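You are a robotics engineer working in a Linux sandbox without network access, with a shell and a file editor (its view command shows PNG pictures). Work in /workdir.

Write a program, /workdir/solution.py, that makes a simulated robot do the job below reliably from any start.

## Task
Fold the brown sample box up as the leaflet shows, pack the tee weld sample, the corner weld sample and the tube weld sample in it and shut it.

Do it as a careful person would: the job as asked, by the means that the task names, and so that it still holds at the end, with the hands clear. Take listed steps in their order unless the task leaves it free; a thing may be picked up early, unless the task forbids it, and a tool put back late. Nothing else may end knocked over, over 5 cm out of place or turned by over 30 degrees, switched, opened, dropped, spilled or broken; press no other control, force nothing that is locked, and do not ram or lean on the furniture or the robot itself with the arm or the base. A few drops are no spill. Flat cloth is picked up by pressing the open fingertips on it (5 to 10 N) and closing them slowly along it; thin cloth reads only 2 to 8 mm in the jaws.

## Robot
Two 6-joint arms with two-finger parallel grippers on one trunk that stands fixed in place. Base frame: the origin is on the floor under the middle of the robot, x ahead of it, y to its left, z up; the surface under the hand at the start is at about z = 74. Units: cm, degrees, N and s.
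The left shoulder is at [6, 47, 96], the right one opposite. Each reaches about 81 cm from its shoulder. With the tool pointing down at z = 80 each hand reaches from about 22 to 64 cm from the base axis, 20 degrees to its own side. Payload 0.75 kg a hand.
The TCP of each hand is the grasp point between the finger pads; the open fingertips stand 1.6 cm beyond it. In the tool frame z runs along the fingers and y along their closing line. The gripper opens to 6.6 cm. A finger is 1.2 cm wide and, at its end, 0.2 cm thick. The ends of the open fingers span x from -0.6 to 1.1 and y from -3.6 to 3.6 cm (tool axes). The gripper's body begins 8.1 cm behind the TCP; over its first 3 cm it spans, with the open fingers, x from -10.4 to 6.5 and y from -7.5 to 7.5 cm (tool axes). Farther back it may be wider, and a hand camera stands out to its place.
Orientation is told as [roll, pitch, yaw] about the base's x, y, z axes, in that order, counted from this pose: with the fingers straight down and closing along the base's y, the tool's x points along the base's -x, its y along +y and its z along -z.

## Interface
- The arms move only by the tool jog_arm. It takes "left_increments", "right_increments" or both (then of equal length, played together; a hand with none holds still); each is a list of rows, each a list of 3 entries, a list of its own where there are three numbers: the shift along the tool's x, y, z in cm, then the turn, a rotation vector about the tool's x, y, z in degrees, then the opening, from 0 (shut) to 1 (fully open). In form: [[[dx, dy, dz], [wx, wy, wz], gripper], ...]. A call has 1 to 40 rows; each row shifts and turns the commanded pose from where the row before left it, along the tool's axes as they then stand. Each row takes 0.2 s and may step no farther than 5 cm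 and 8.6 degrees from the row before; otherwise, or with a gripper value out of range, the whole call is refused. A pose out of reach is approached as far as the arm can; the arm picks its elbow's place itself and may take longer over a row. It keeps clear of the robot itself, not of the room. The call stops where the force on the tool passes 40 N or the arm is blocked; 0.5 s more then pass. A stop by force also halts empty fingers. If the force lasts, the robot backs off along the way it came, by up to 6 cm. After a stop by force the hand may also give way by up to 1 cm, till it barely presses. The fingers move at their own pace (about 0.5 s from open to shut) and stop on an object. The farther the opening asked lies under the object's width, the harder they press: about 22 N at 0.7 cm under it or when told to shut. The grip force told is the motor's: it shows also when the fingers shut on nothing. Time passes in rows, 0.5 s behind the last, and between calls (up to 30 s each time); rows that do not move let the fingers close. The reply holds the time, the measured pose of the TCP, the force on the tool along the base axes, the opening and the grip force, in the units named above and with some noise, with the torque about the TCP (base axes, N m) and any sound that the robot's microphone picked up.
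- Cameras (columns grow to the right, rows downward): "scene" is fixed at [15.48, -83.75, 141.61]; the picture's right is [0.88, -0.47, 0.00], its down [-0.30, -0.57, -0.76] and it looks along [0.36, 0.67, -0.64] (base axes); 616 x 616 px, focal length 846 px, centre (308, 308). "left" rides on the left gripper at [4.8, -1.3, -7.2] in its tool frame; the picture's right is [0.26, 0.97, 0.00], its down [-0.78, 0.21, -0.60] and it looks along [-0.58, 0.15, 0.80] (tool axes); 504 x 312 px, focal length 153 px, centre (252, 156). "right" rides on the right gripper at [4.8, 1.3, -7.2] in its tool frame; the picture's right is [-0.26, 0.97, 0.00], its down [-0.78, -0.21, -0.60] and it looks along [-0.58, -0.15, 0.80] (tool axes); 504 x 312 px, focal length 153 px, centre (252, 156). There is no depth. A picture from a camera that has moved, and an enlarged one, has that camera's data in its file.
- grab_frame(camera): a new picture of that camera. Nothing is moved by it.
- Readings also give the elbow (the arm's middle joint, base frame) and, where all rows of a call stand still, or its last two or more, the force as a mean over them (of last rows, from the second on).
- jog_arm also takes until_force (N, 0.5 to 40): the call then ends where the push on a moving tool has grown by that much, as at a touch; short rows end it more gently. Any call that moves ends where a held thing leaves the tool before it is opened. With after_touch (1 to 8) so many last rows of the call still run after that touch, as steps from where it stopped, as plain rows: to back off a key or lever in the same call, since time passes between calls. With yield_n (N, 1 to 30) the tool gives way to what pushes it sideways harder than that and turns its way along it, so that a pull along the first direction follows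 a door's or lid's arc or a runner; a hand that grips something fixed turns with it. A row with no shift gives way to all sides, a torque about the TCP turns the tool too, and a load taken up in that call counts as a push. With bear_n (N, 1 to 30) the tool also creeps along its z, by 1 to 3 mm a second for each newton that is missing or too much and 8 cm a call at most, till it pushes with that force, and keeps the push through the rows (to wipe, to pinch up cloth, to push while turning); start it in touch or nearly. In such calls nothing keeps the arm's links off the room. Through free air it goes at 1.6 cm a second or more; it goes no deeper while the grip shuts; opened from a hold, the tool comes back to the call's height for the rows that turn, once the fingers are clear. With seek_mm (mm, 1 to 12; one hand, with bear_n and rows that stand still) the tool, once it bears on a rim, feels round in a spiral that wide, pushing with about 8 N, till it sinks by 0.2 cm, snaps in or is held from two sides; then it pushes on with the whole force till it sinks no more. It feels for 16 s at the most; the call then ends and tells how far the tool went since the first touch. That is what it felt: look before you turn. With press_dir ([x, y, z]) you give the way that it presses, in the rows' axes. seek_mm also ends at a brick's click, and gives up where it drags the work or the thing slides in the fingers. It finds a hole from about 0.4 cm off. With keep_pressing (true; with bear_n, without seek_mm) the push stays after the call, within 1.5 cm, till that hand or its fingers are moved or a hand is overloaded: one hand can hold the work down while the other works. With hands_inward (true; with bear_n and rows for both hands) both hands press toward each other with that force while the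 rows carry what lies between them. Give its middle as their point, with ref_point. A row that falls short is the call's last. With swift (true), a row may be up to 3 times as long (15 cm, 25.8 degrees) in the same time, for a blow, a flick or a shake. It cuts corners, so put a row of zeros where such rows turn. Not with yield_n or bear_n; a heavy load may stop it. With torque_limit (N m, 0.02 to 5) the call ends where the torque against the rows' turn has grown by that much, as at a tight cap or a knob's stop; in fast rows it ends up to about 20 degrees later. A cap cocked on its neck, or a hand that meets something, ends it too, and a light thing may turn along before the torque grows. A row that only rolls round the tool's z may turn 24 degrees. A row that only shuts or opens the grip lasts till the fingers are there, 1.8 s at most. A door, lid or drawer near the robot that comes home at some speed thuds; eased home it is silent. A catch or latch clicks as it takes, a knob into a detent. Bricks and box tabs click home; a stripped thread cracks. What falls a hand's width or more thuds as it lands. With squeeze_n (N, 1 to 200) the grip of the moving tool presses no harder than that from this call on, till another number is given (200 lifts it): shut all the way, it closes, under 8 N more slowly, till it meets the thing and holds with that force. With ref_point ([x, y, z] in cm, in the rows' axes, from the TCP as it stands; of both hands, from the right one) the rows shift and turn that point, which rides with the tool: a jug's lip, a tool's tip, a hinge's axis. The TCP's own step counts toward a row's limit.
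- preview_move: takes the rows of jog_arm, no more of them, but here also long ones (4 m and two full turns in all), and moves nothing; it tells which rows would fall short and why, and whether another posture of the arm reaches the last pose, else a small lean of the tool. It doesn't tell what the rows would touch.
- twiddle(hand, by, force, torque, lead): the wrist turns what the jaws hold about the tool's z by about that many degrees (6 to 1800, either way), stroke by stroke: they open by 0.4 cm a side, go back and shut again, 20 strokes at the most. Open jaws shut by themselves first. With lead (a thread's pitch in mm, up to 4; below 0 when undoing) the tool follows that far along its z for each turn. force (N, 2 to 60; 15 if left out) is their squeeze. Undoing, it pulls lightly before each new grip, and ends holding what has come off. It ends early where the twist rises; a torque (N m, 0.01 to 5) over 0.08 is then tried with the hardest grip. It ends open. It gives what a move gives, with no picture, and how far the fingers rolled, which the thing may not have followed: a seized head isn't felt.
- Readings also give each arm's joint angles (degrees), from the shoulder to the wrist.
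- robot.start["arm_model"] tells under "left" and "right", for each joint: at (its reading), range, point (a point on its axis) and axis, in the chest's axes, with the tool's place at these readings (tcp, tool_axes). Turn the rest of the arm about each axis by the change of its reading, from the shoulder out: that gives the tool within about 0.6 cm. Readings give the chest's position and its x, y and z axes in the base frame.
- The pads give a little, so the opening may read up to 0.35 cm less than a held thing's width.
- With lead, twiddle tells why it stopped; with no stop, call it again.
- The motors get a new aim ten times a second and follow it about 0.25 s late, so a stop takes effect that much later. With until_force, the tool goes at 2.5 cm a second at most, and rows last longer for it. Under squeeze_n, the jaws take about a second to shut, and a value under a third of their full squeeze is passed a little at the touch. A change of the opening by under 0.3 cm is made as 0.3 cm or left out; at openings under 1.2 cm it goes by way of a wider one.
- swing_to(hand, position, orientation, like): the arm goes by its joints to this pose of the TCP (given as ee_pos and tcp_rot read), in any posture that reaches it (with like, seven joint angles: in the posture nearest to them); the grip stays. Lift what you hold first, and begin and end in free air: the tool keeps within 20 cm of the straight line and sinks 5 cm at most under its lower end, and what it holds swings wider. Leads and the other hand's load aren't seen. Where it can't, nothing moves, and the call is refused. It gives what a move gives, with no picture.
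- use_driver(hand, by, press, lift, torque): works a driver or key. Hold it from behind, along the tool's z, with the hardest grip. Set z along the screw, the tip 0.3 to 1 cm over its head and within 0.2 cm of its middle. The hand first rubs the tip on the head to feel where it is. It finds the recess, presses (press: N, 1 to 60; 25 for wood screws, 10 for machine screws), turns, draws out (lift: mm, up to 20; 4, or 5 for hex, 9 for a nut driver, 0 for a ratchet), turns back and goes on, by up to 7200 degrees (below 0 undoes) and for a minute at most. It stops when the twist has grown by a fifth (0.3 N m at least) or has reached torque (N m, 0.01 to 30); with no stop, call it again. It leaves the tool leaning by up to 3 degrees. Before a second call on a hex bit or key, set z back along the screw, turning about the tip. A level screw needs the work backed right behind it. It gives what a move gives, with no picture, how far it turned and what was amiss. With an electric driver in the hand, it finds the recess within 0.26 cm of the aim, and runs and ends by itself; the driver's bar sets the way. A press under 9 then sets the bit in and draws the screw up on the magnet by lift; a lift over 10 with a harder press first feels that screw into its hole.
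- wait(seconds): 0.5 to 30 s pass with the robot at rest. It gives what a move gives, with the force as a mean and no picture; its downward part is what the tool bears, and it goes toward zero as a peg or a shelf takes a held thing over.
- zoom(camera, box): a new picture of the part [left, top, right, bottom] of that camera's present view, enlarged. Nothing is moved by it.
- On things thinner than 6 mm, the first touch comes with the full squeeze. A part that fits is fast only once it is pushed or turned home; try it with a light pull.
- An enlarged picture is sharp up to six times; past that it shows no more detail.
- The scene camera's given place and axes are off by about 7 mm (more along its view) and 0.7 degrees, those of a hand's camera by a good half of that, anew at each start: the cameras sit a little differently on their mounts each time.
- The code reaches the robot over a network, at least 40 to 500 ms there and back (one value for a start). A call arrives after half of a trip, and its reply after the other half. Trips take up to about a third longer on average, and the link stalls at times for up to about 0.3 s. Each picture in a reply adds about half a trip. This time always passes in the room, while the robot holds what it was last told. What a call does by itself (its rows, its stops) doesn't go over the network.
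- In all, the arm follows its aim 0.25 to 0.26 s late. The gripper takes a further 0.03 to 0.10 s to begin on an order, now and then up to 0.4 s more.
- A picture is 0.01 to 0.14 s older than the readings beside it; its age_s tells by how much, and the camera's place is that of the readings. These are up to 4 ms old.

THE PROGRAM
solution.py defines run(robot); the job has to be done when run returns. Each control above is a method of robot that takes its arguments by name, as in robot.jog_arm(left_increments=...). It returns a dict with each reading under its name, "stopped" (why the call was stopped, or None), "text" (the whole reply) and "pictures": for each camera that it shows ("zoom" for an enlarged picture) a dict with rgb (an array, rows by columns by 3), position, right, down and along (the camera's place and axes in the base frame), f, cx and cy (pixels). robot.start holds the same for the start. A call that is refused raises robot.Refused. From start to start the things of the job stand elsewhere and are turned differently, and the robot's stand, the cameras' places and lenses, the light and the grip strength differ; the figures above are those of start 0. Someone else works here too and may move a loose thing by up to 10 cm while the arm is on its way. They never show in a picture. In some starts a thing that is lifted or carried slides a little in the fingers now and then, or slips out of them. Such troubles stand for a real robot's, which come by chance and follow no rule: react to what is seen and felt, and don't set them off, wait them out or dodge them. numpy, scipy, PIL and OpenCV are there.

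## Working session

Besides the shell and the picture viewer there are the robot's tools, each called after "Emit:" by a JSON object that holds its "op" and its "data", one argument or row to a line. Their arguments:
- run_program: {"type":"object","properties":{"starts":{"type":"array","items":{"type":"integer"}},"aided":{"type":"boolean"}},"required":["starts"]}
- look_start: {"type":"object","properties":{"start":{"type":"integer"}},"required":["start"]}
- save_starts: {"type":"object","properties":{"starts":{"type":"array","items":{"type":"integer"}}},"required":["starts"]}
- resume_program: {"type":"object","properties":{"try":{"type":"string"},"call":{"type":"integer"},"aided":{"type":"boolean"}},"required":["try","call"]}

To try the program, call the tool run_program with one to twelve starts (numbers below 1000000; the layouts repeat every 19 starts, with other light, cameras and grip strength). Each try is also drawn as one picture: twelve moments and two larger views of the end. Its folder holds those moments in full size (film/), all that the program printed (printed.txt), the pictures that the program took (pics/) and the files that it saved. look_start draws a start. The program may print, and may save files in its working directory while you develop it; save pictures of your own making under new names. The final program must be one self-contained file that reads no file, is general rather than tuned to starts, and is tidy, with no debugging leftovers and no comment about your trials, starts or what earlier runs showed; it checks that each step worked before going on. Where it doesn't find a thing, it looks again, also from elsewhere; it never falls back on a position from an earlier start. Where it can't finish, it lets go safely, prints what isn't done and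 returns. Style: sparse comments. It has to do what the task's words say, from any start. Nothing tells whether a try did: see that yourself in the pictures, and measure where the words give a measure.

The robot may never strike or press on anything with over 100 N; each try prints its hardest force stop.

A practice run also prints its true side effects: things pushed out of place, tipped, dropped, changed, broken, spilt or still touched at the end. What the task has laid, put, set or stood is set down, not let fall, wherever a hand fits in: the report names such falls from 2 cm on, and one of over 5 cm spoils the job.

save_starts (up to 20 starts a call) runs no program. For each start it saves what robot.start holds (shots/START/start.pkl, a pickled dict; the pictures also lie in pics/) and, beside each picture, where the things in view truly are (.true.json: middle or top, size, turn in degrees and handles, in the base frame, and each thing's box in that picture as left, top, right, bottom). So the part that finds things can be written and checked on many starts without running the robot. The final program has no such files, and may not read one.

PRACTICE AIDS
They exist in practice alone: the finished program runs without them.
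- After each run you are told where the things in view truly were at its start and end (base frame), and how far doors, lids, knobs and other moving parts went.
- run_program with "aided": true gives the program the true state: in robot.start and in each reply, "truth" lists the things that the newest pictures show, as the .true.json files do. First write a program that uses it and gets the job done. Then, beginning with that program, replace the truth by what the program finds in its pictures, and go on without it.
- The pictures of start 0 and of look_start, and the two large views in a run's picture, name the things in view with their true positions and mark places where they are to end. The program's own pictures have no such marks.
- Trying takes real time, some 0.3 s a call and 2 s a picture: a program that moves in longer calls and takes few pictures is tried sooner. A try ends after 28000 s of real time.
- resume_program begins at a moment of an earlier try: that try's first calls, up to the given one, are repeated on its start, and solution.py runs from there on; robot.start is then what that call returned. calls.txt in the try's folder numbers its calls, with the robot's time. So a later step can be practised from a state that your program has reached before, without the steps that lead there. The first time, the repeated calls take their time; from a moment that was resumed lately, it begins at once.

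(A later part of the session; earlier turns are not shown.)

Emit:
{"op": "run_program", "data": {
  "starts": [14]
}}

```text
start 14: the program ran to its end; ended at 4 s after 12 calls; force stops 0; side effects: none; picture: runs/003_start14/film.png
truly, at the start (base frame, cm): brown sample box middle [39.4, -1.7, 74.1], turned 58.0 degrees; tee weld sample middle [52.8, 22.2, 75.0], turned 81.0 degrees; brown sample box inside top [39.3, -1.6, 74.3], turned 58.0 degrees; corner weld sample middle [34.3, 20.8, 75.0], turned 90.0 degrees; tube weld sample middle [44.7, -22.8, 75.0], turned 49.0 degrees; brown sample box right lid wing middle [32.0, 14.7, 74.1], turned to 0.0 degrees (shut 90.0, open 0.0); brown sample box right back ear middle [38.8, 11.7, 74.1], turned to 0.0 degrees (shut 90.0, open 0.0); brown sample box lid middle [26.9, 6.0, 74.1], turned to -0.0 degrees (shut 90.0, open 0.0); brown sample box lid flap middle [21.2, 9.5, 74.1], turned to -0.0 degrees (shut 90.0, open 0.0); brown sample box back wall middle [32.9, 2.3, 74.1], turned to -0.0 degrees (shut 90.0, open 0.0); brown sample box left back ear middle [27.2, -7.2, 74.1], turned to 0.0 degrees (shut 90.0, open 0.0); brown sample box left side middle [33.6, -11.2, 74.1], turned to 0.0 degrees (shut 90.0, open 0.0); brown sample box right side middle [45.3, 7.7, 74.1], turned to 0.0 degrees (shut 90.0, open 0.0); brown sample box left lid wing middle [21.4, -2.5, 74.1], turned to 0.0 degrees (shut 90.0, open 0.0); brown sample box left front ear middle [40.2, -15.2, 74.1], turned to 0.0 degrees (shut 90.0, open 0.0); brown sample box right front ear middle [51.8, 3.7, 74.1], turned to -0.0 degrees (shut 90.0, open 0.0)
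truly, at the end (base frame, cm): brown sample box middle [39.4, -1.7, 74.1], turned 58.0 degrees; tee weld sample middle [52.8, 22.2, 75.0], turned 81.0 degrees; brown sample box inside top [39.3, -1.6, 74.3], turned 58.0 degrees; corner weld sample middle [34.3, 20.8, 75.0], turned 90.0 degrees; tube weld sample middle [44.7, -22.8, 75.0], turned 49.0 degrees; brown sample box right lid wing middle [32.0, 14.7, 74.1], turned to 0.0 degrees (shut 90.0, open 0.0); brown sample box right back ear middle [38.8, 11.7, 74.1], turned to 0.0 degrees (shut 90.0, open 0.0); brown sample box lid middle [26.9, 6.0, 74.1], turned to -0.0 degrees (shut 90.0, open 0.0); brown sample box lid flap middle [21.2, 9.5, 74.1], turned to -0.0 degrees (shut 90.0, open 0.0); brown sample box back wall middle [32.9, 2.3, 74.1], turned to -0.0 degrees (shut 90.0, open 0.0); brown sample box left back ear middle [27.2, -7.2, 74.1], turned to 0.0 degrees (shut 90.0, open 0.0); brown sample box left side middle [33.6, -11.2, 74.1], turned to 0.0 degrees (shut 90.0, open 0.0); brown sample box right side middle [45.3, 7.7, 74.1], turned to 0.0 degrees (shut 90.0, open 0.0); brown sample box left lid wing middle [21.4, -2.5, 74.1], turned to 0.0 degrees (shut 90.0, open 0.0); brown sample box left front ear middle [40.2, -15.2, 74.1], turned to 0.0 degrees (shut 90.0, open 0.0); brown sample box right front ear middle [51.8, 3.7, 74.1], turned to -0.0 degrees (shut 90.0, open 0.0)
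truly, parts that move: brown sample box right lid wing turns from 90 (shut) to 0 (open) degrees: 0 at the start, 0 to 0 on the way, 0 at the end; brown sample box right back ear turns from 90 (shut) to 0 (open) degrees: 0 at the start, 0 to 0 on the way, 0 at the end; brown sample box lid turns from 90 (shut) to 0 (open) degrees: -0 at the start, -0 to -0 on the way, -0 at the end; brown sample box lid flap turns from 90 (shut) to 0 (open) degrees: -0 at the start, -0 to -0 on the way, -0 at the end; brown sample box back wall turns from 90 (shut) to 0 (open) degrees: -0 at the start, -0 to -0 on the way, -0 at the end; brown sample box left back ear turns from 90 (shut) to 0 (open) degrees: 0 at the start, 0 to 0 on the way, 0 at the end; brown sample box left side turns from 90 (shut) to 0 (open) degrees: 0 at the start, 0 to 0 on the way, 0 at the end; brown sample box right side turns from 90 (shut) to 0 (open) degrees: 0 at the start, 0 to 0 on the way, 0 at the end
```

```bash
cd /workdir; python3 -c "
from PIL import Image
W=Image.new('RGB',(4*500,2*500))
for i in range(8):
    im=Image.open(f'runs/003_start14/pics/{i+1:03d}_zoom.png').rotate(30,Image.BICUBIC).resize((500,500))
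    W.paste(im,((i%4)*500,(i//4)*500))
W.save('/tmp/all.png')
"
```

```text
(no output)
```

View /tmp/all.png

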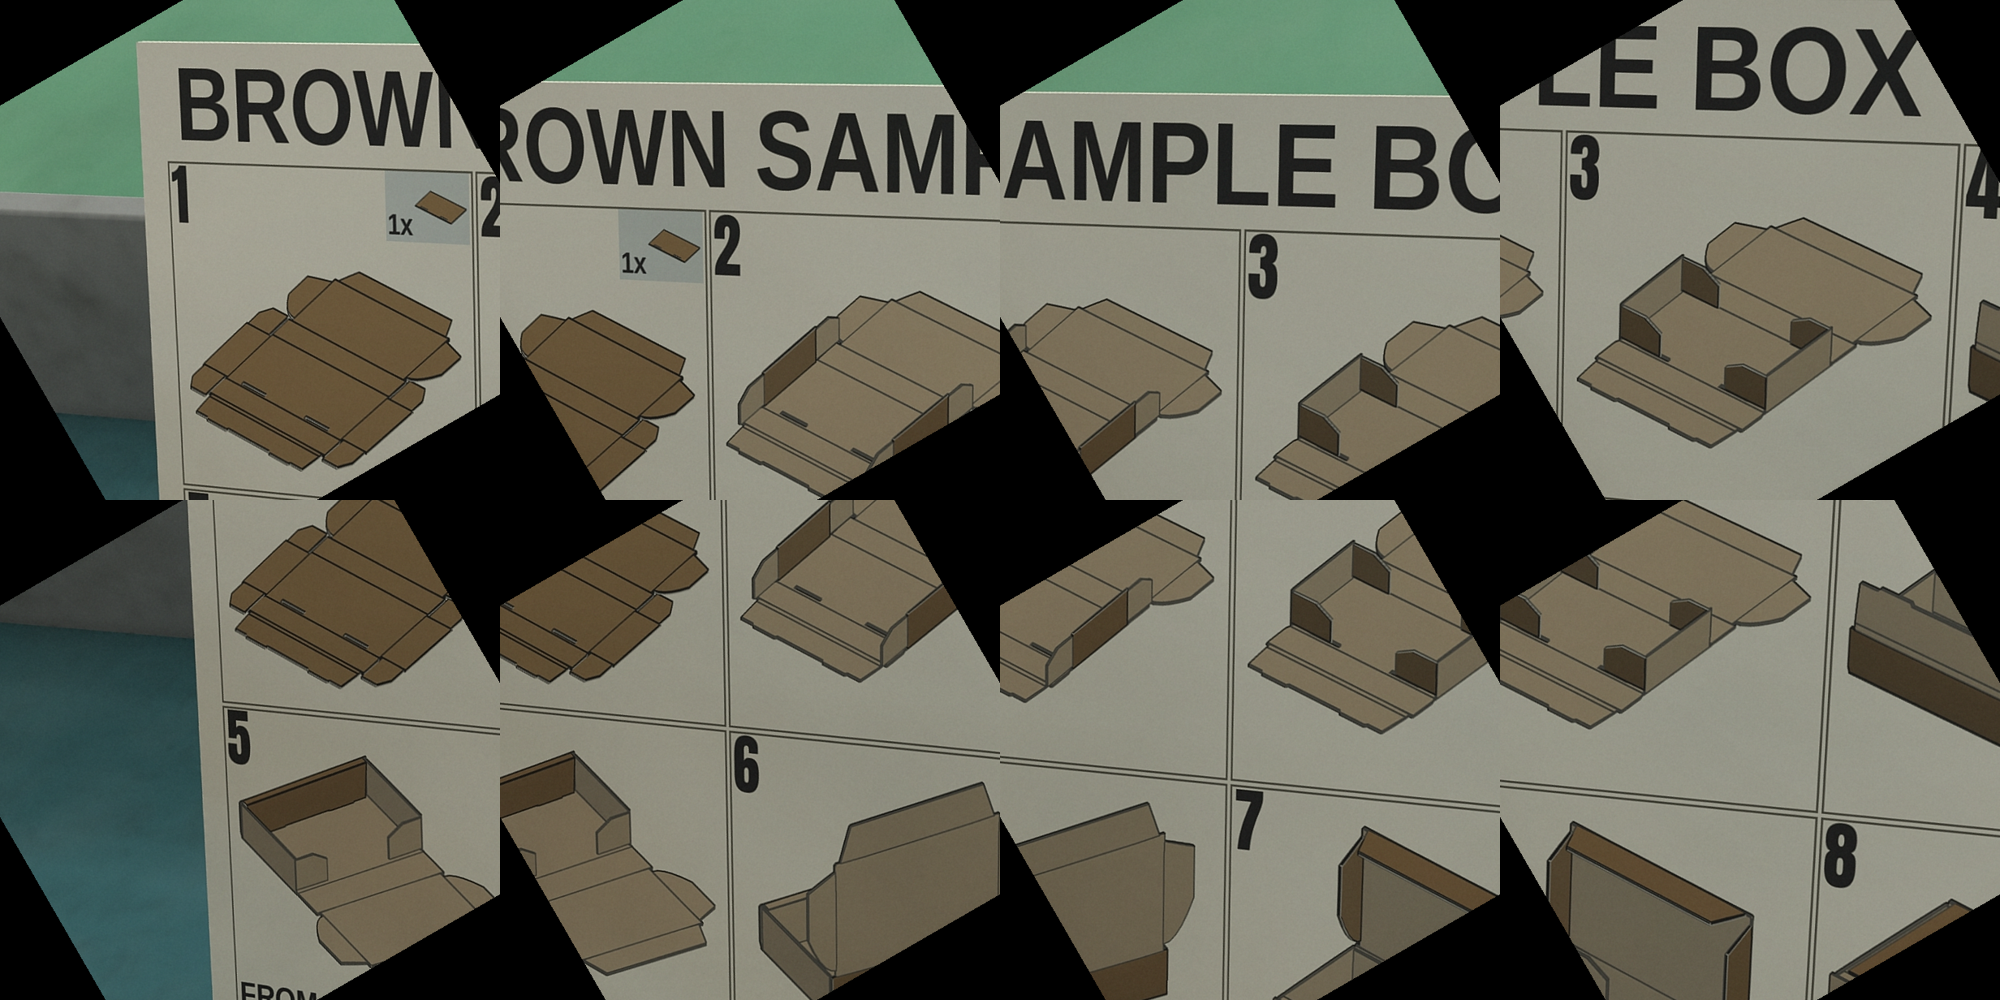

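View /workdir/runs/003_start14/pics/012_zoom.png

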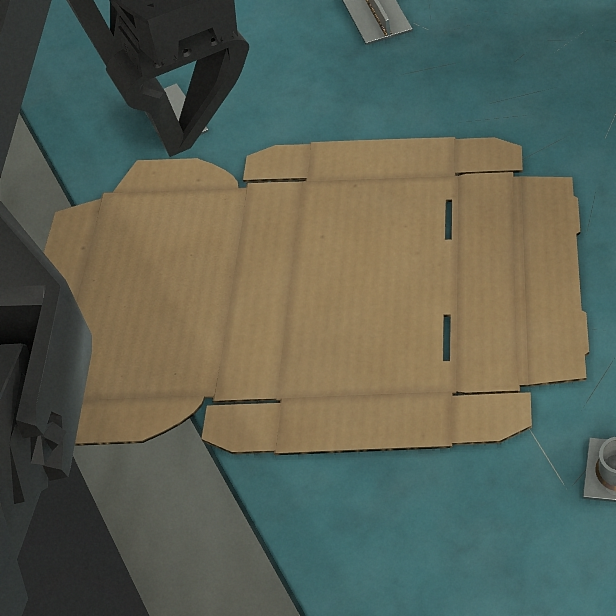

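```bash
cd /workdir; cat > solution.py <<'E'
import numpy as np
from PIL import Image
def run(robot):
    for c in [(566,200),(566,300),(520,270),(460,240),(410,200),(400,245),(490,330)]:
        x,y=c
        r=robot.zoom(camera='scene',box=[x-50,y-50,x+50,y+50])
E
python3 -c "
import json
print([t for t in json.load(open('shots/4/pics/000_left.true.json'))['things']+json.load(open('shots/4/pics/000_scene.true.json'))['things']+json.load(open('shots/4/pics/000_right.true.json'))['things'] if 'leaflet' in t['name']])
for i in (11,17):
  print([t for c in ('left','scene','right') for t in json.load(open(f'shots/{i}/pics/000_{c}.true.json'))['things'] if 'leaflet' in t['name']])
"
```

```text
[{'name': 'sample box leaflet', 'centre': [58.8, 41.5, 87.3], 'size': [42.0, 19.3, 26.5], 'yaw': -24.0, 'tilt': 0, 'foot_top_z': [74.0, 100.5], 'box': [203, 48, 504, 312]}, {'name': 'sample box leaflet', 'centre': [58.8, 41.5, 87.3], 'size': [42.0, 19.3, 26.5], 'yaw': -24.0, 'tilt': 0, 'foot_top_z': [74.0, 100.5], 'box': [394, 79, 616, 377]}, {'name': 'sample box leaflet', 'centre': [58.8, 41.5, 87.3], 'size': [42.0, 19.3, 26.5], 'yaw': -24.0, 'tilt': 0, 'foot_top_z': [74.0, 100.5], 'box': [384, 35, 504, 231]}]
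[{'name': 'sample box leaflet', 'centre': [69.9, 34.8, 87.3], 'size': [42.0, 19.3, 26.5], 'yaw': -38.0, 'tilt': 0, 'foot_top_z': [74.0, 100.5], 'box': [147, 84, 317, 295]}, {'name': 'sample box leaflet', 'centre': [69.9, 34.8, 87.3], 'size': [42.0, 19.3, 26.5], 'yaw': -38.0, 'tilt': 0, 'foot_top_z': [74.0, 100.5], 'box': [413, 168, 616, 458]}, {'name': 'sample box leaflet', 'centre': [69.9, 34.8, 87.3], 'size': [42.0, 19.3, 26.5], 'yaw': -38.0, 'tilt': 0, 'foot_top_z': [74.0, 100.5], 'box': [344, 75, 504, 225]}]
[{'name': 'sample box leaflet', 'centre': [57.4, 48.3, 87.3], 'size': [42.0, 19.3, 26.5], 'yaw': -51.0, 'tilt': 0, 'foot_top_z': [74.0, 100.5], 'box': [215, 120, 436, 279]}, {'name': 'sample box leaflet', 'centre': [57.4, 48.3, 87.3], 'size': [42.0, 19.3, 26.5], 'yaw': -51.0, 'tilt': 0, 'foot_top_z': [74.0, 100.5], 'box': [0, 180, 247, 429]}, {'name': 'sample box leaflet', 'centre': [57.4, 48.3, 87.3], 'size': [42.0, 19.3, 26.5], 'yaw': -51.0, 'tilt': 0, 'foot_top_z': [74.0, 100.5], 'box': [466, 102, 504, 138]}]
```

View /workdir/runs/003_start14/pics/011_zoom.png

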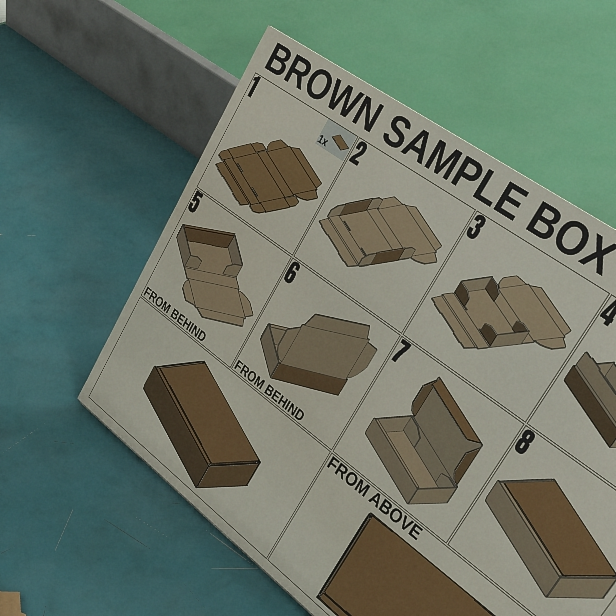

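View /workdir/shots/10/pics/000_scene.png

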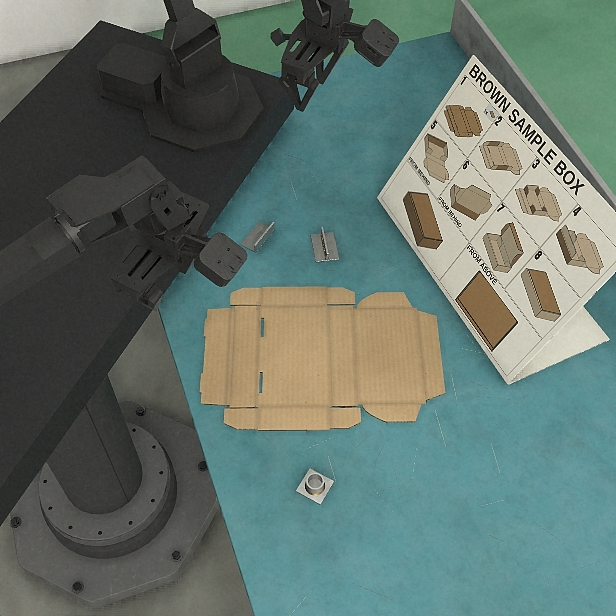

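```bash
cd /workdir; cat > solution.py <<'E'
import numpy as np
from PIL import Image
def run(robot):
    for c in [(578,248),(436,158),(470,202),(503,247),(540,293),(424,220),(487,310)]:
        x,y=c
        x=min(x,576)
        r=robot.zoom(camera='scene',box=[x-40,y-40,x+40,y+40])
    r=robot.zoom(camera='scene',box=[190,230,450,490])
    for c in [(250,320),(330,320),(400,320),(250,390),(330,390),(400,390)]:
        x,y=c
        r=robot.zoom(camera='scene',box=[x-52,y-52,x+52,y+52])
    for c in [(260,236),(325,246),(315,486)]:
        x,y=c
        r=robot.zoom(camera='scene',box=[x-30,y-30,x+30,y+30])
E
```

```text
(no output)
```

Emit:
{"op": "run_program", "data": {
  "starts": [10]
}}

```text
start 10: the program ran to its end; ended at 1 s after 17 calls; force stops 0; side effects: none; picture: runs/004_start10/film.png
truly, at the start (base frame, cm): brown sample box middle [40.6, 12.9, 74.1], turned -64.0 degrees; tee weld sample middle [35.9, 34.5, 75.0], turned 124.0 degrees; brown sample box inside top [40.7, 13.0, 74.3], turned -64.0 degrees; corner weld sample middle [24.6, 31.6, 75.0], turned -96.0 degrees; tube weld sample middle [52.8, -5.5, 75.0], turned -95.0 degrees; brown sample box inner wall middle [29.6, 7.6, 74.1], turned to 0.0 degrees (shut 90.0, open 0.0); brown sample box wall top middle [31.6, 8.6, 74.1], turned to -0.0 degrees (shut 90.0, open 0.0); brown sample box front wall middle [33.7, 9.6, 74.1], turned to -0.0 degrees (shut 90.0, open 0.0); brown sample box right front ear middle [38.4, -0.5, 74.1], turned to -0.0 degrees (shut 90.0, open 0.0); brown sample box right side middle [45.4, 2.9, 74.1], turned to 0.0 degrees (shut 90.0, open 0.0); brown sample box left front ear middle [28.8, 19.5, 74.1], turned to -0.0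 degrees (shut 90.0, open 0.0); brown sample box left side middle [35.7, 22.9, 74.1], turned to 0.0 degrees (shut 90.0, open 0.0); brown sample box left back ear middle [42.5, 26.2, 74.1], turned to 0.0 degrees (shut 90.0, open 0.0); brown sample box back wall middle [47.4, 16.2, 74.1], turned to -0.0 degrees (shut 90.0, open 0.0); brown sample box right back ear middle [52.2, 6.2, 74.1], turned to 0.0 degrees (shut 90.0, open 0.0); brown sample box left lid wing middle [49.7, 28.5, 74.1], turned to 0.0 degrees (shut 90.0, open 0.0)
truly, at the end (base frame, cm): brown sample box middle [40.6, 12.9, 74.1], turned -64.0 degrees; tee weld sample middle [35.9, 34.5, 75.0], turned 124.0 degrees; brown sample box inside top [40.7, 13.0, 74.3], turned -64.0 degrees; corner weld sample middle [24.6, 31.6, 75.0], turned -96.0 degrees; tube weld sample middle [52.8, -5.5, 75.0], turned -95.0 degrees; brown sample box inner wall middle [29.6, 7.6, 74.1], turned to 0.0 degrees (shut 90.0, open 0.0); brown sample box wall top middle [31.6, 8.6, 74.1], turned to -0.0 degrees (shut 90.0, open 0.0); brown sample box front wall middle [33.7, 9.6, 74.1], turned to -0.0 degrees (shut 90.0, open 0.0); brown sample box right front ear middle [38.4, -0.5, 74.1], turned to -0.0 degrees (shut 90.0, open 0.0); brown sample box right side middle [45.4, 2.9, 74.1], turned to 0.0 degrees (shut 90.0, open 0.0); brown sample box left front ear middle [28.8, 19.5, 74.1], turned to -0.0 degrees (shut 90.0, open 0.0); brown sample box left side middle [35.7, 22.9, 74.1], turned to 0.0 degrees (shut 90.0, open 0.0); brown sample box left back ear middle [42.5, 26.2, 74.1], turned to 0.0 degrees (shut 90.0, open 0.0); brown sample box back wall middle [47.4, 16.2, 74.1], turned to -0.0 degrees (shut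 90.0, open 0.0); brown sample box right back ear middle [52.2, 6.2, 74.1], turned to 0.0 degrees (shut 90.0, open 0.0); brown sample box left lid wing middle [49.7, 28.5, 74.1], turned to 0.0 degrees (shut 90.0, open 0.0)
truly, parts that move: brown sample box inner wall turns from 90 (shut) to 0 (open) degrees: 0 at the start, 0 to 0 on the way, 0 at the end; brown sample box wall top turns from 90 (shut) to 0 (open) degrees: -0 at the start, -0 to -0 on the way, -0 at the end; brown sample box front wall turns from 90 (shut) to 0 (open) degrees: -0 at the start, -0 to -0 on the way, -0 at the end; brown sample box right front ear turns from 90 (shut) to 0 (open) degrees: -0 at the start, -0 to -0 on the way, -0 at the end; brown sample box right side turns from 90 (shut) to 0 (open) degrees: 0 at the start, 0 to 0 on the way, 0 at the end; brown sample box left front ear turns from 90 (shut) to 0 (open) degrees: -0 at the start, -0 to -0 on the way, -0 at the end; brown sample box left side turns from 90 (shut) to 0 (open) degrees: 0 at the start, 0 to 0 on the way, 0 at the end; brown sample box left back ear turns from 90 (shut) to 0 (open) degrees: 0 at the start, 0 to 0 on the way, 0 at the end
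```

```bash
cd /workdir; python3 -c "
from PIL import Image
W=Image.new('RGB',(4*450,2*450))
for i in range(7):
    im=Image.open(f'runs/004_start10/pics/{i+1:03d}_zoom.png').rotate(45,Image.BICUBIC).resize((450,450))
    W.paste(im,((i%4)*450,(i//4)*450))
W.save('/tmp/all.png')
W=Image.new('RGB',(3*450,450))
for i in range(3):
    im=Image.open(f'runs/004_start10/pics/{i+15:03d}_zoom.png').resize((450,450))
    W.paste(im,((i%4)*450,(i//4)*450))
W.save('/tmp/b.png')
"
```

```text
(no output)
```

View /tmp/all.png

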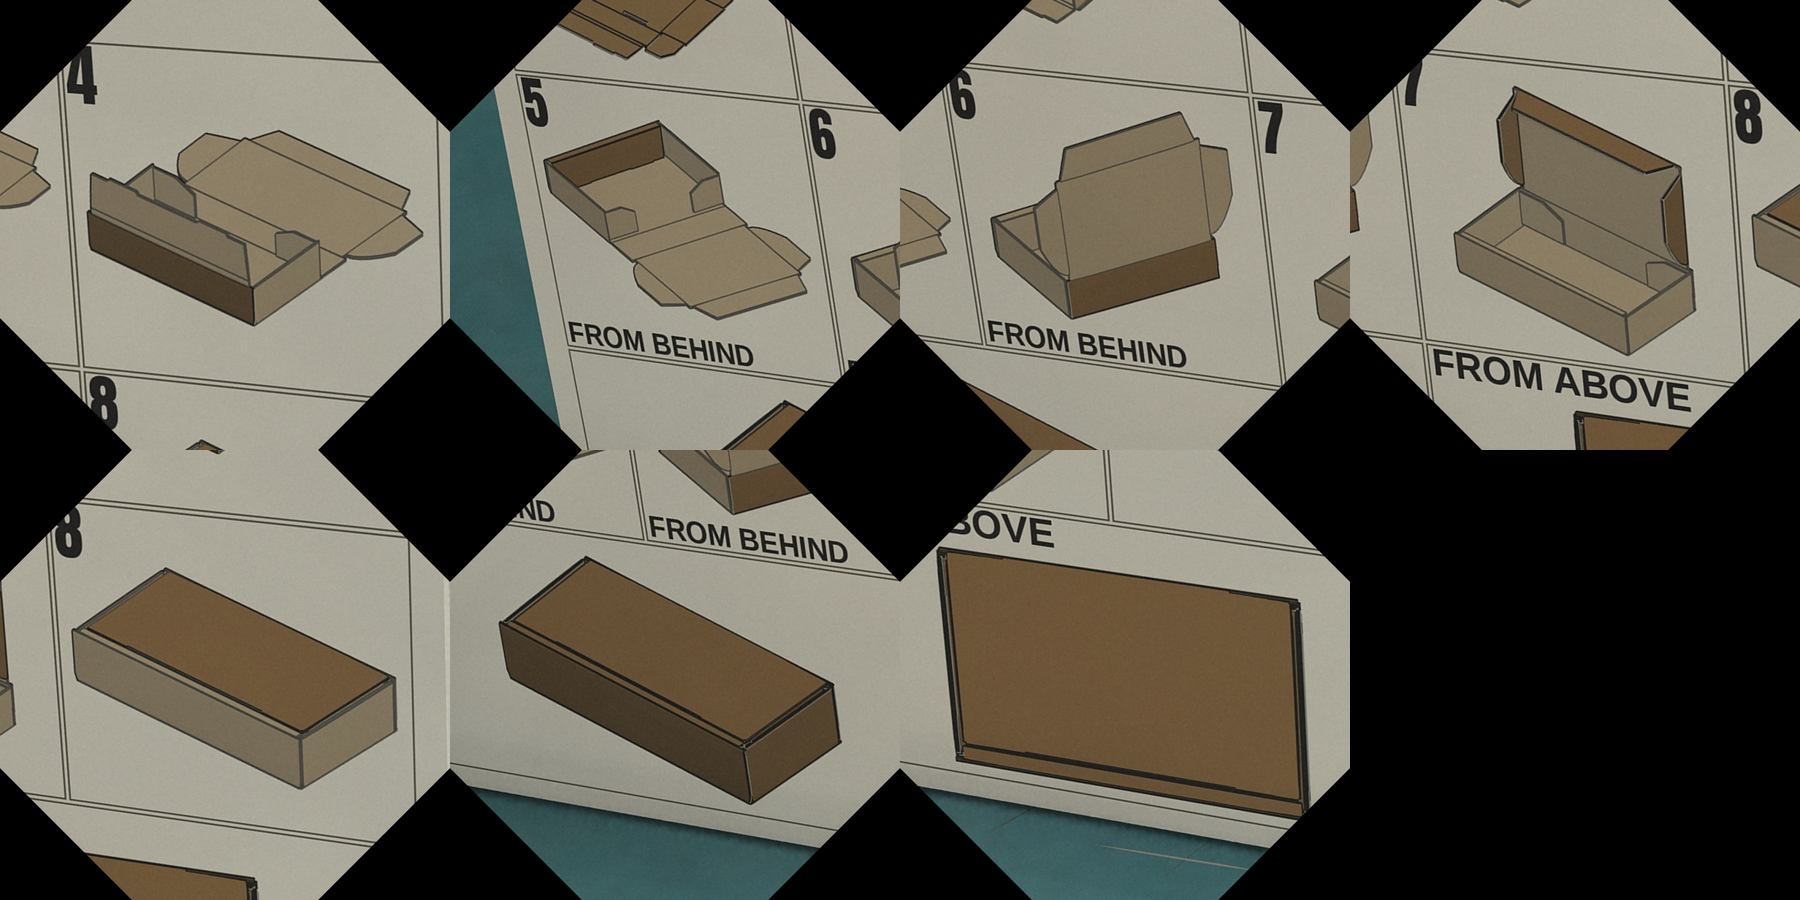

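View /tmp/b.png

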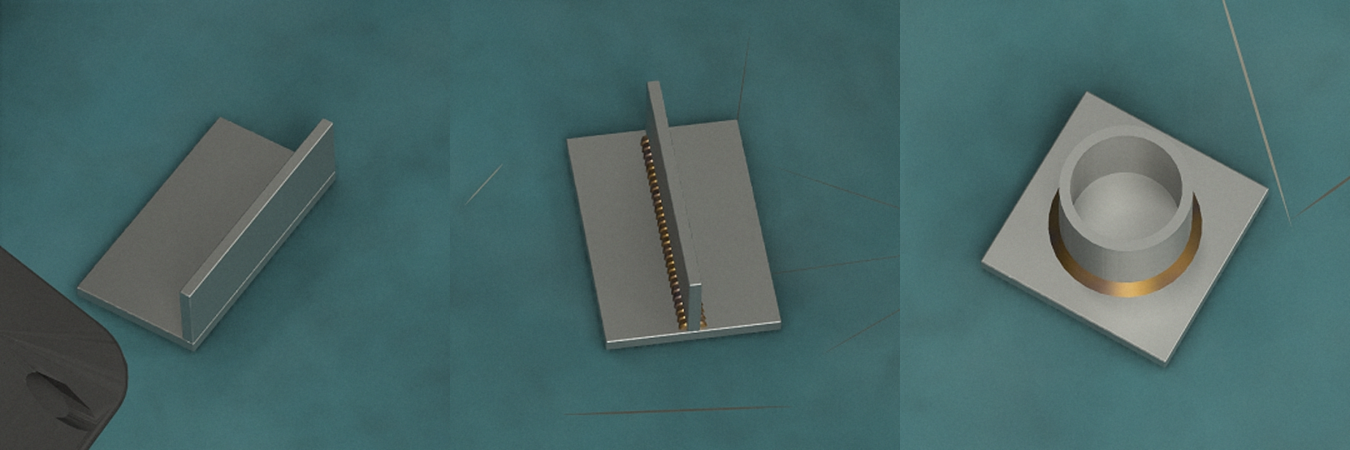

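```bash
cd /workdir; mkdir -p dev; cat > dev/geom.py <<'E'
import json,numpy as np,collections
acc=collections.defaultdict(list)
for i in range(19):
    T={}
    for c in ['scene','left','right']:
        for t in json.load(open(f'shots/{i}/pics/000_{c}.true.json'))['things']: T[t['name']]=t
    b=T['brown sample box']; a=np.radians(b['yaw']); R=np.array([[np.cos(a),-np.sin(a),0],[np.sin(a),np.cos(a),0],[0,0,1]])
    o=np.array(b['centre']); o[2]=74
    for n,t in T.items():
        if n.startswith('brown sample box '):
            for k in ('centre','pivot','top'):
                if k in t: acc[n[17:],k].append(R.T@(np.array(t[k])-o))
            if 'handles' in t: acc[n[17:],'handle'].append(R.T@(np.array(t['handles'][0])-o))
            if 'axis' in t: acc[n[17:],'axis'].append(R.T@(np.array(t['axis'])))
for k in sorted(acc): print(k,len(acc[k]),np.round(np.mean(acc[k],0),2),np.round(np.std(acc[k],0),2))
E
python3 dev/geom.py; python3 -c "import mujoco" ; pip list 2>/dev/null | head -40; which gcc g++
```

```text
('back wall', 'axis') 18 [ 1. -0.  0.] [0. 0. 0.]
('back wall', 'centre') 18 [-0.    7.64  0.1 ] [0.05 0.05 0.  ]
('back wall', 'pivot') 18 [-0.01  5.66  0.1 ] [0.05 0.04 0.  ]
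('front wall', 'axis') 16 [-1.  0.  0.] [0. 0. 0.]
('front wall', 'centre') 16 [ 0.   -7.62  0.1 ] [0.07 0.03 0.  ]
('front wall', 'pivot') 16 [-0.   -5.65  0.1 ] [0.04 0.05 0.  ]
('inner wall', 'axis') 15 [-1.  0.  0.] [0. 0. 0.]
('inner wall', 'centre') 15 [ 1.000e-02 -1.216e+01  1.000e-01] [0.08 0.03 0.  ]
('inner wall', 'handle') 15 [ 1.000e-02 -1.327e+01  1.000e-01] [0.07 0.03 0.  ]
('inner wall', 'pivot') 15 [ 1.000e-02 -1.024e+01  1.000e-01] [0.07 0.05 0.  ]
('inside', 'top') 19 [0.01 0.18 0.3 ] [0.04 0.04 0.  ]
('left back ear', 'axis') 14 [ 1. -0.  0.] [0. 0. 0.]
('left back ear', 'centre') 14 [-11.11   7.54   0.1 ] [0.05 0.06 0.  ]
('left back ear', 'handle') 14 [-10.29   9.18   0.1 ] [0.06 0.06 0.  ]
('left back ear', 'pivot') 14 [-11.2    5.33   0.1 ] [0.04 0.05 0.  ]
('left front ear', 'axis') 18 [-1.  0.  0.] [0. 0. 0.]
('left front ear', 'centre') 18 [-11.08  -7.75   0.1 ] [0.06 0.06 0.  ]
('left front ear', 'handle') 18 [-10.27  -9.57   0.1 ] [0.07 0.07 0.  ]
('left front ear', 'pivot') 18 [-11.17  -5.31   0.1 ] [0.05 0.07 0.  ]
('left lid wing', 'axis') 14 [0. 1. 0.] [0. 0. 0.]
('left lid wing', 'centre') 14 [-10.1  15.    0.1] [0.07 0.06 0.  ]
('left lid wing', 'handle') 14 [-11.    15.83   0.1 ] [0.08 0.06 0.  ]
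('left lid wing', 'pivot') 14 [-8.7  14.75  0.1 ] [0.07 0.05 0.  ]
('left side', 'axis') 18 [0. 1. 0.] [0. 0. 0.]
('left side', 'centre') 18 [-11.11   0.     0.1 ] [0.05 0.08 0.  ]
('left side', 'pivot') 18 [-9.14  0.    0.1 ] [0.03 0.06 0.  ]
('lid', 'axis') 12 [1. 0. 0.] [0. 0. 0.]
('lid', 'centre') 12 [-0.   14.74  0.1 ] [0.07 0.04 0.  ]
('lid', 'pivot') 12 [0.   9.56 0.1 ] [0.06 0.04 0.  ]
('lid flap', 'axis') 7 [1. 0. 0.] [0. 0. 0.]
('lid flap', 'centre') 7 [-0.03 21.39  0.1 ] [0.08 0.02 0.  ]
('lid flap', 'handle') 7 [-1.000e-02  2.219e+01  1.000e-01] [0.08 0.05 0.  ]
('lid flap', 'pivot') 7 [-0.02 19.87  0.1 ] [0.07 0.02 0.  ]
('right back ear', 'axis') 14 [1. 0. 0.] [0. 0. 0.]
('right back ear', 'centre') 14 [11.09  7.55  0.1 ] [0.07 0.06 0.  ]
('right back ear', 'handle') 14 [10.68  9.17  0.1 ] [0.05 0.07 0.  ]
('right back ear', 'pivot') 14 [11.19  5.31  0.1 ] [0.06 0.06 0.  ]
('right front ear', 'axis') 19 [-1.  0.  0.] [0. 0. 0.]
('right front ear', 'centre') 19 [11.1  -7.73  0.1 ] [0.05 0.06 0.  ]
('right front ear', 'handle') 19 [10.67 -9.56  0.1 ] [0.06 0.07 0.  ]
('right front ear', 'pivot') 19 [11.17 -5.32  0.1 ] [0.06 0.07 0.  ]
('right lid wing', 'axis') 9 [ 0. -1.  0.] [0. 0. 0.]
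('right lid wing', 'centre') 9 [10.08 14.99  0.1 ] [0.08 0.05 0.  ]
('right lid wing', 'handle') 9 [10.96 15.83  0.1 ] [0.09 0.07 0.  ]
('right lid wing', 'pivot') 9 [ 8.67 14.75  0.1 ] [0.09 0.06 0.  ]
('right side', 'axis') 17 [-0. -1.  0.] [0. 0. 0.]
('right side', 'centre') 17 [ 1.11e+01 -1.00e-02  1.00e-01] [0.05 0.07 0.  ]
('right side', 'pivot') 17 [9.15 0.   0.1 ] [0.05 0.06 0.  ]
('wall top', 'axis') 15 [-1.  0.  0.] [0. 0. 0.]
('wall top', 'centre') 15 [ 0.01 -9.91  0.1 ] [0.08 0.04 0.  ]
('wall top', 'pivot') 15 [ 0.01 -9.56  0.1 ] [0.06 0.03 0.  ]which: no gcc in (/usr/local/sbin:/usr/local/bin:/usr/sbin:/usr/bin:/sbin:/bin)
which: no g++ in (/usr/local/sbin:/usr/local/bin:/usr/sbin:/usr/bin:/sbin:/bin)
```

```bash
cd /workdir; cat > dev/rect.py <<'E'
import json,numpy as np,cv2,sys
from PIL import Image
def load(p):
    d=json.load(open(p+'.json')); d={k:np.array(v) for k,v in d.items()}; d['rgb']=np.array(Image.open(p+'.png').convert('RGB')); return d
def proj(c,P):
    d=P-c['position']; z=d@c['along']
    return np.stack([c['cx']+c['f']*(d@c['right'])/z, c['cy']+c['f']*(d@c['down'])/z],-1)
if __name__=='__main__':
    a=np.radians(-64); R=np.array([[np.cos(a),-np.sin(a),0],[np.sin(a),np.cos(a),0],[0,0,1]]); o=np.array([40.6,12.9,74.3])
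    s=36
    X,Y=np.meshgrid(np.arange(-16*s,16*s)/s,np.arange(26*s,-17*s,-1)/s)
    P=np.stack([X,Y,0*X],-1)@R.T+o
    out=None
    for k in range(8,15):
        c=load(f'runs/004_start10/pics/{k:03d}_zoom'); uv=proj(c,P).astype(np.float32)-0.5
        im=cv2.remap(c['rgb'],uv[...,0],uv[...,1],cv2.INTER_CUBIC)
        m=(uv.min(-1)>2)&(uv.max(-1)<613)
        if out is None: out=im
        else: out[m]=im[m]
    np.save('/tmp/rect.npy',out)
    out=out.copy()
    for x in range(-16,16):
        cv2.line(out,((x+16)*s,0),((x+16)*s,8 if x%5 else 20),(255,255,0),1)
    for y in range(-17,26):
        cv2.line(out,(0,(26-y)*s),(8 if y%5 else 20,(26-y)*s),(255,255,0),1)
    Image.fromarray(out).save('/tmp/rect.png')
E
python3 dev/rect.py
```

```text
(no output)
```

View /tmp/rect.png

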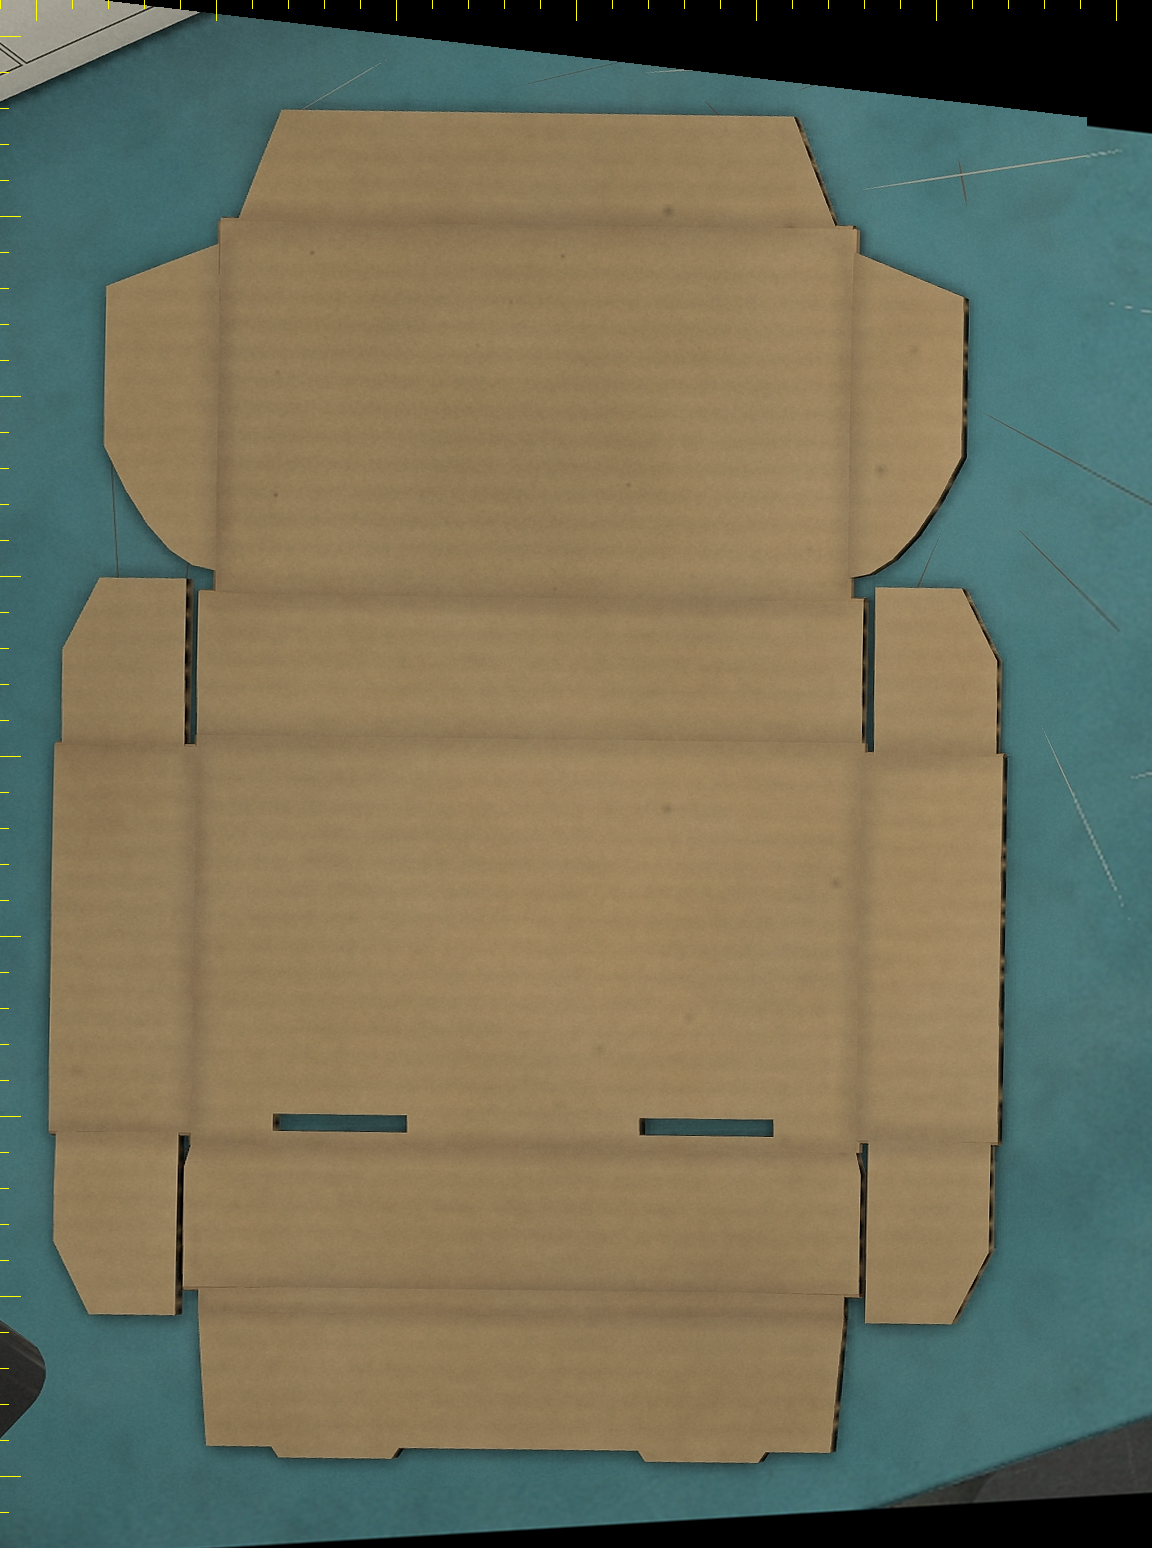

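```bash
cd /workdir; cat > dev/lib0.py <<'E'
import numpy as np, json, pickle, time
from scipy.spatial.transform import Rotation as Rot
np.set_printoptions(precision=2,suppress=True,linewidth=200)
R0=np.diag([-1.,1,-1])
def rv(v): return Rot.from_rotvec(np.radians(v)).as_matrix()
def vr(R): return np.degrees(Rot.from_matrix(R).as_rotvec())
def rpy(a): return Rot.from_euler('xyz',a,degrees=True).as_matrix()@R0
def unit(v): v=np.array(v,float); return v/np.linalg.norm(v)
def frame(z,y):
    z=unit(z); y=unit(np.array(y,float)-z*np.dot(y,z)); return np.stack([np.cross(y,z),y,z],1)
class Rig:
    def __init__(s,robot):
        s.robot=robot; s.r=robot.start; s.cmd={}; s.g={}
        for h in ('left','right'):
            s.cmd[h]=s.pose(h); s.g[h]=min(1,s.r[h+'_finger_gap']/6.59)
    def pose(s,h): return np.array(s.r[h+'_ee_pos'],float),rpy(s.r[h+'_tcp_rot'])
    def go(s,step=2.,turn=8.,n=1,hold=0,**kw):
        T={h:kw.pop(h) for h in ('left','right') if h in kw}
        for h,t in T.items():
            p,R=s.cmd[h]
            P=p if t[0] is None else np.array(t[0],float); Q=R if len(t)<2 or t[1] is None else t[1]; g=s.g[h] if len(t)<3 else t[2]
            T[h]=(P,Q,g)
            n=max(n,int(np.ceil(np.linalg.norm(P-p)/step)),int(np.ceil(np.linalg.norm(vr(R.T@Q))/turn)))
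        rows={}
        for h,(P,Q,g) in T.items():
            p,R=s.cmd[h]; w=vr(R.T@Q)/n; rows[h]=[]
            for i in range(n):
                Ri=R@rv(w*i); rows[h].append([(Ri.T@(P-p)/n).tolist(),w.tolist(),float(g)])
            rows[h]+=[[[0,0,0],[0,0,0],float(g)]]*hold
            s.cmd[h]=(P,Q); s.g[h]=g
        for i in range(0,n+hold,40):
            s.r=s.robot.jog_arm(**{h+'_increments':v[i:i+40] for h,v in rows.items()},**kw)
            if s.r['stopped']: break
        return s.r
    def show(s,tag,hs=('left','right')):
        for h in hs:
            p,R=s.pose(h); P,Q=s.cmd[h]
            print(tag,h[0],'t',s.r['clock'],'p',p,'dp',p-P,'dR',vr(R@Q.T),'F',s.r[h+'_wrist_force'],'gap',s.r[h+'_finger_gap'],s.r['stopped'] or '')
E
cat > dev/e1.py <<'E'
def run(robot):
    g=Rig(robot)
    p,R=g.cmd['right']
    r=g.go(right=(p+[0,0,-5],))
    print(r['text']); print([k for k in r], list(r.get('pictures',{})))
    g.show('a')
    for i in range(3):
        g.go(right=(None,)); g.show('still',['right'])
    for i in range(6):
        g.go(right=(g.cmd['right'][0]+[0.2,0,0],)); g.show('+x',['right'])
    for i in range(6):
        g.go(right=(g.cmd['right'][0]+[-0.2,0,0],)); g.show('-x',['right'])
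    for i in range(6):
        g.go(right=(g.cmd['right'][0]+[0,0,0.2],)); g.show('+z',['right'])
    for i in range(6):
        g.go(right=(g.cmd['right'][0]+[0,0,-0.2],)); g.show('-z',['right'])
    Q=frame([0,1,-1.5],[-1,0,0])
    g.go(right=([40,-14,84],Q,0.)); g.show('tilt',['right'])
    r=robot.grab_frame(camera='scene'); print(r['text']); print([k for k in r])
    r=robot.grab_frame(camera='right')
    r=g.go(right=([40,-14,74],Q,0.),until_force=5); print(r['text']); g.show('touch',['right'])
    r=g.go(right=(None,),hold=3); g.show('still',['right'])
    r=robot.grab_frame(camera='scene')
    r=robot.grab_frame(camera='right')
    r=robot.zoom(camera='right',box=[200,60,350,210])
    print({k:v for k,v in r['pictures']['zoom'].items() if k!='rgb'},r['pictures']['zoom']['rgb'].shape)
    g.go(right=(g.cmd['right'][0]+[0,0,8],)); g.show('up',['right'])
    print(robot.preview_move(right_increments=[[[0,0,50],[0,0,0],1]])['text'])
E
cat dev/lib0.py dev/e1.py > solution.py
```

```text
(no output)
```

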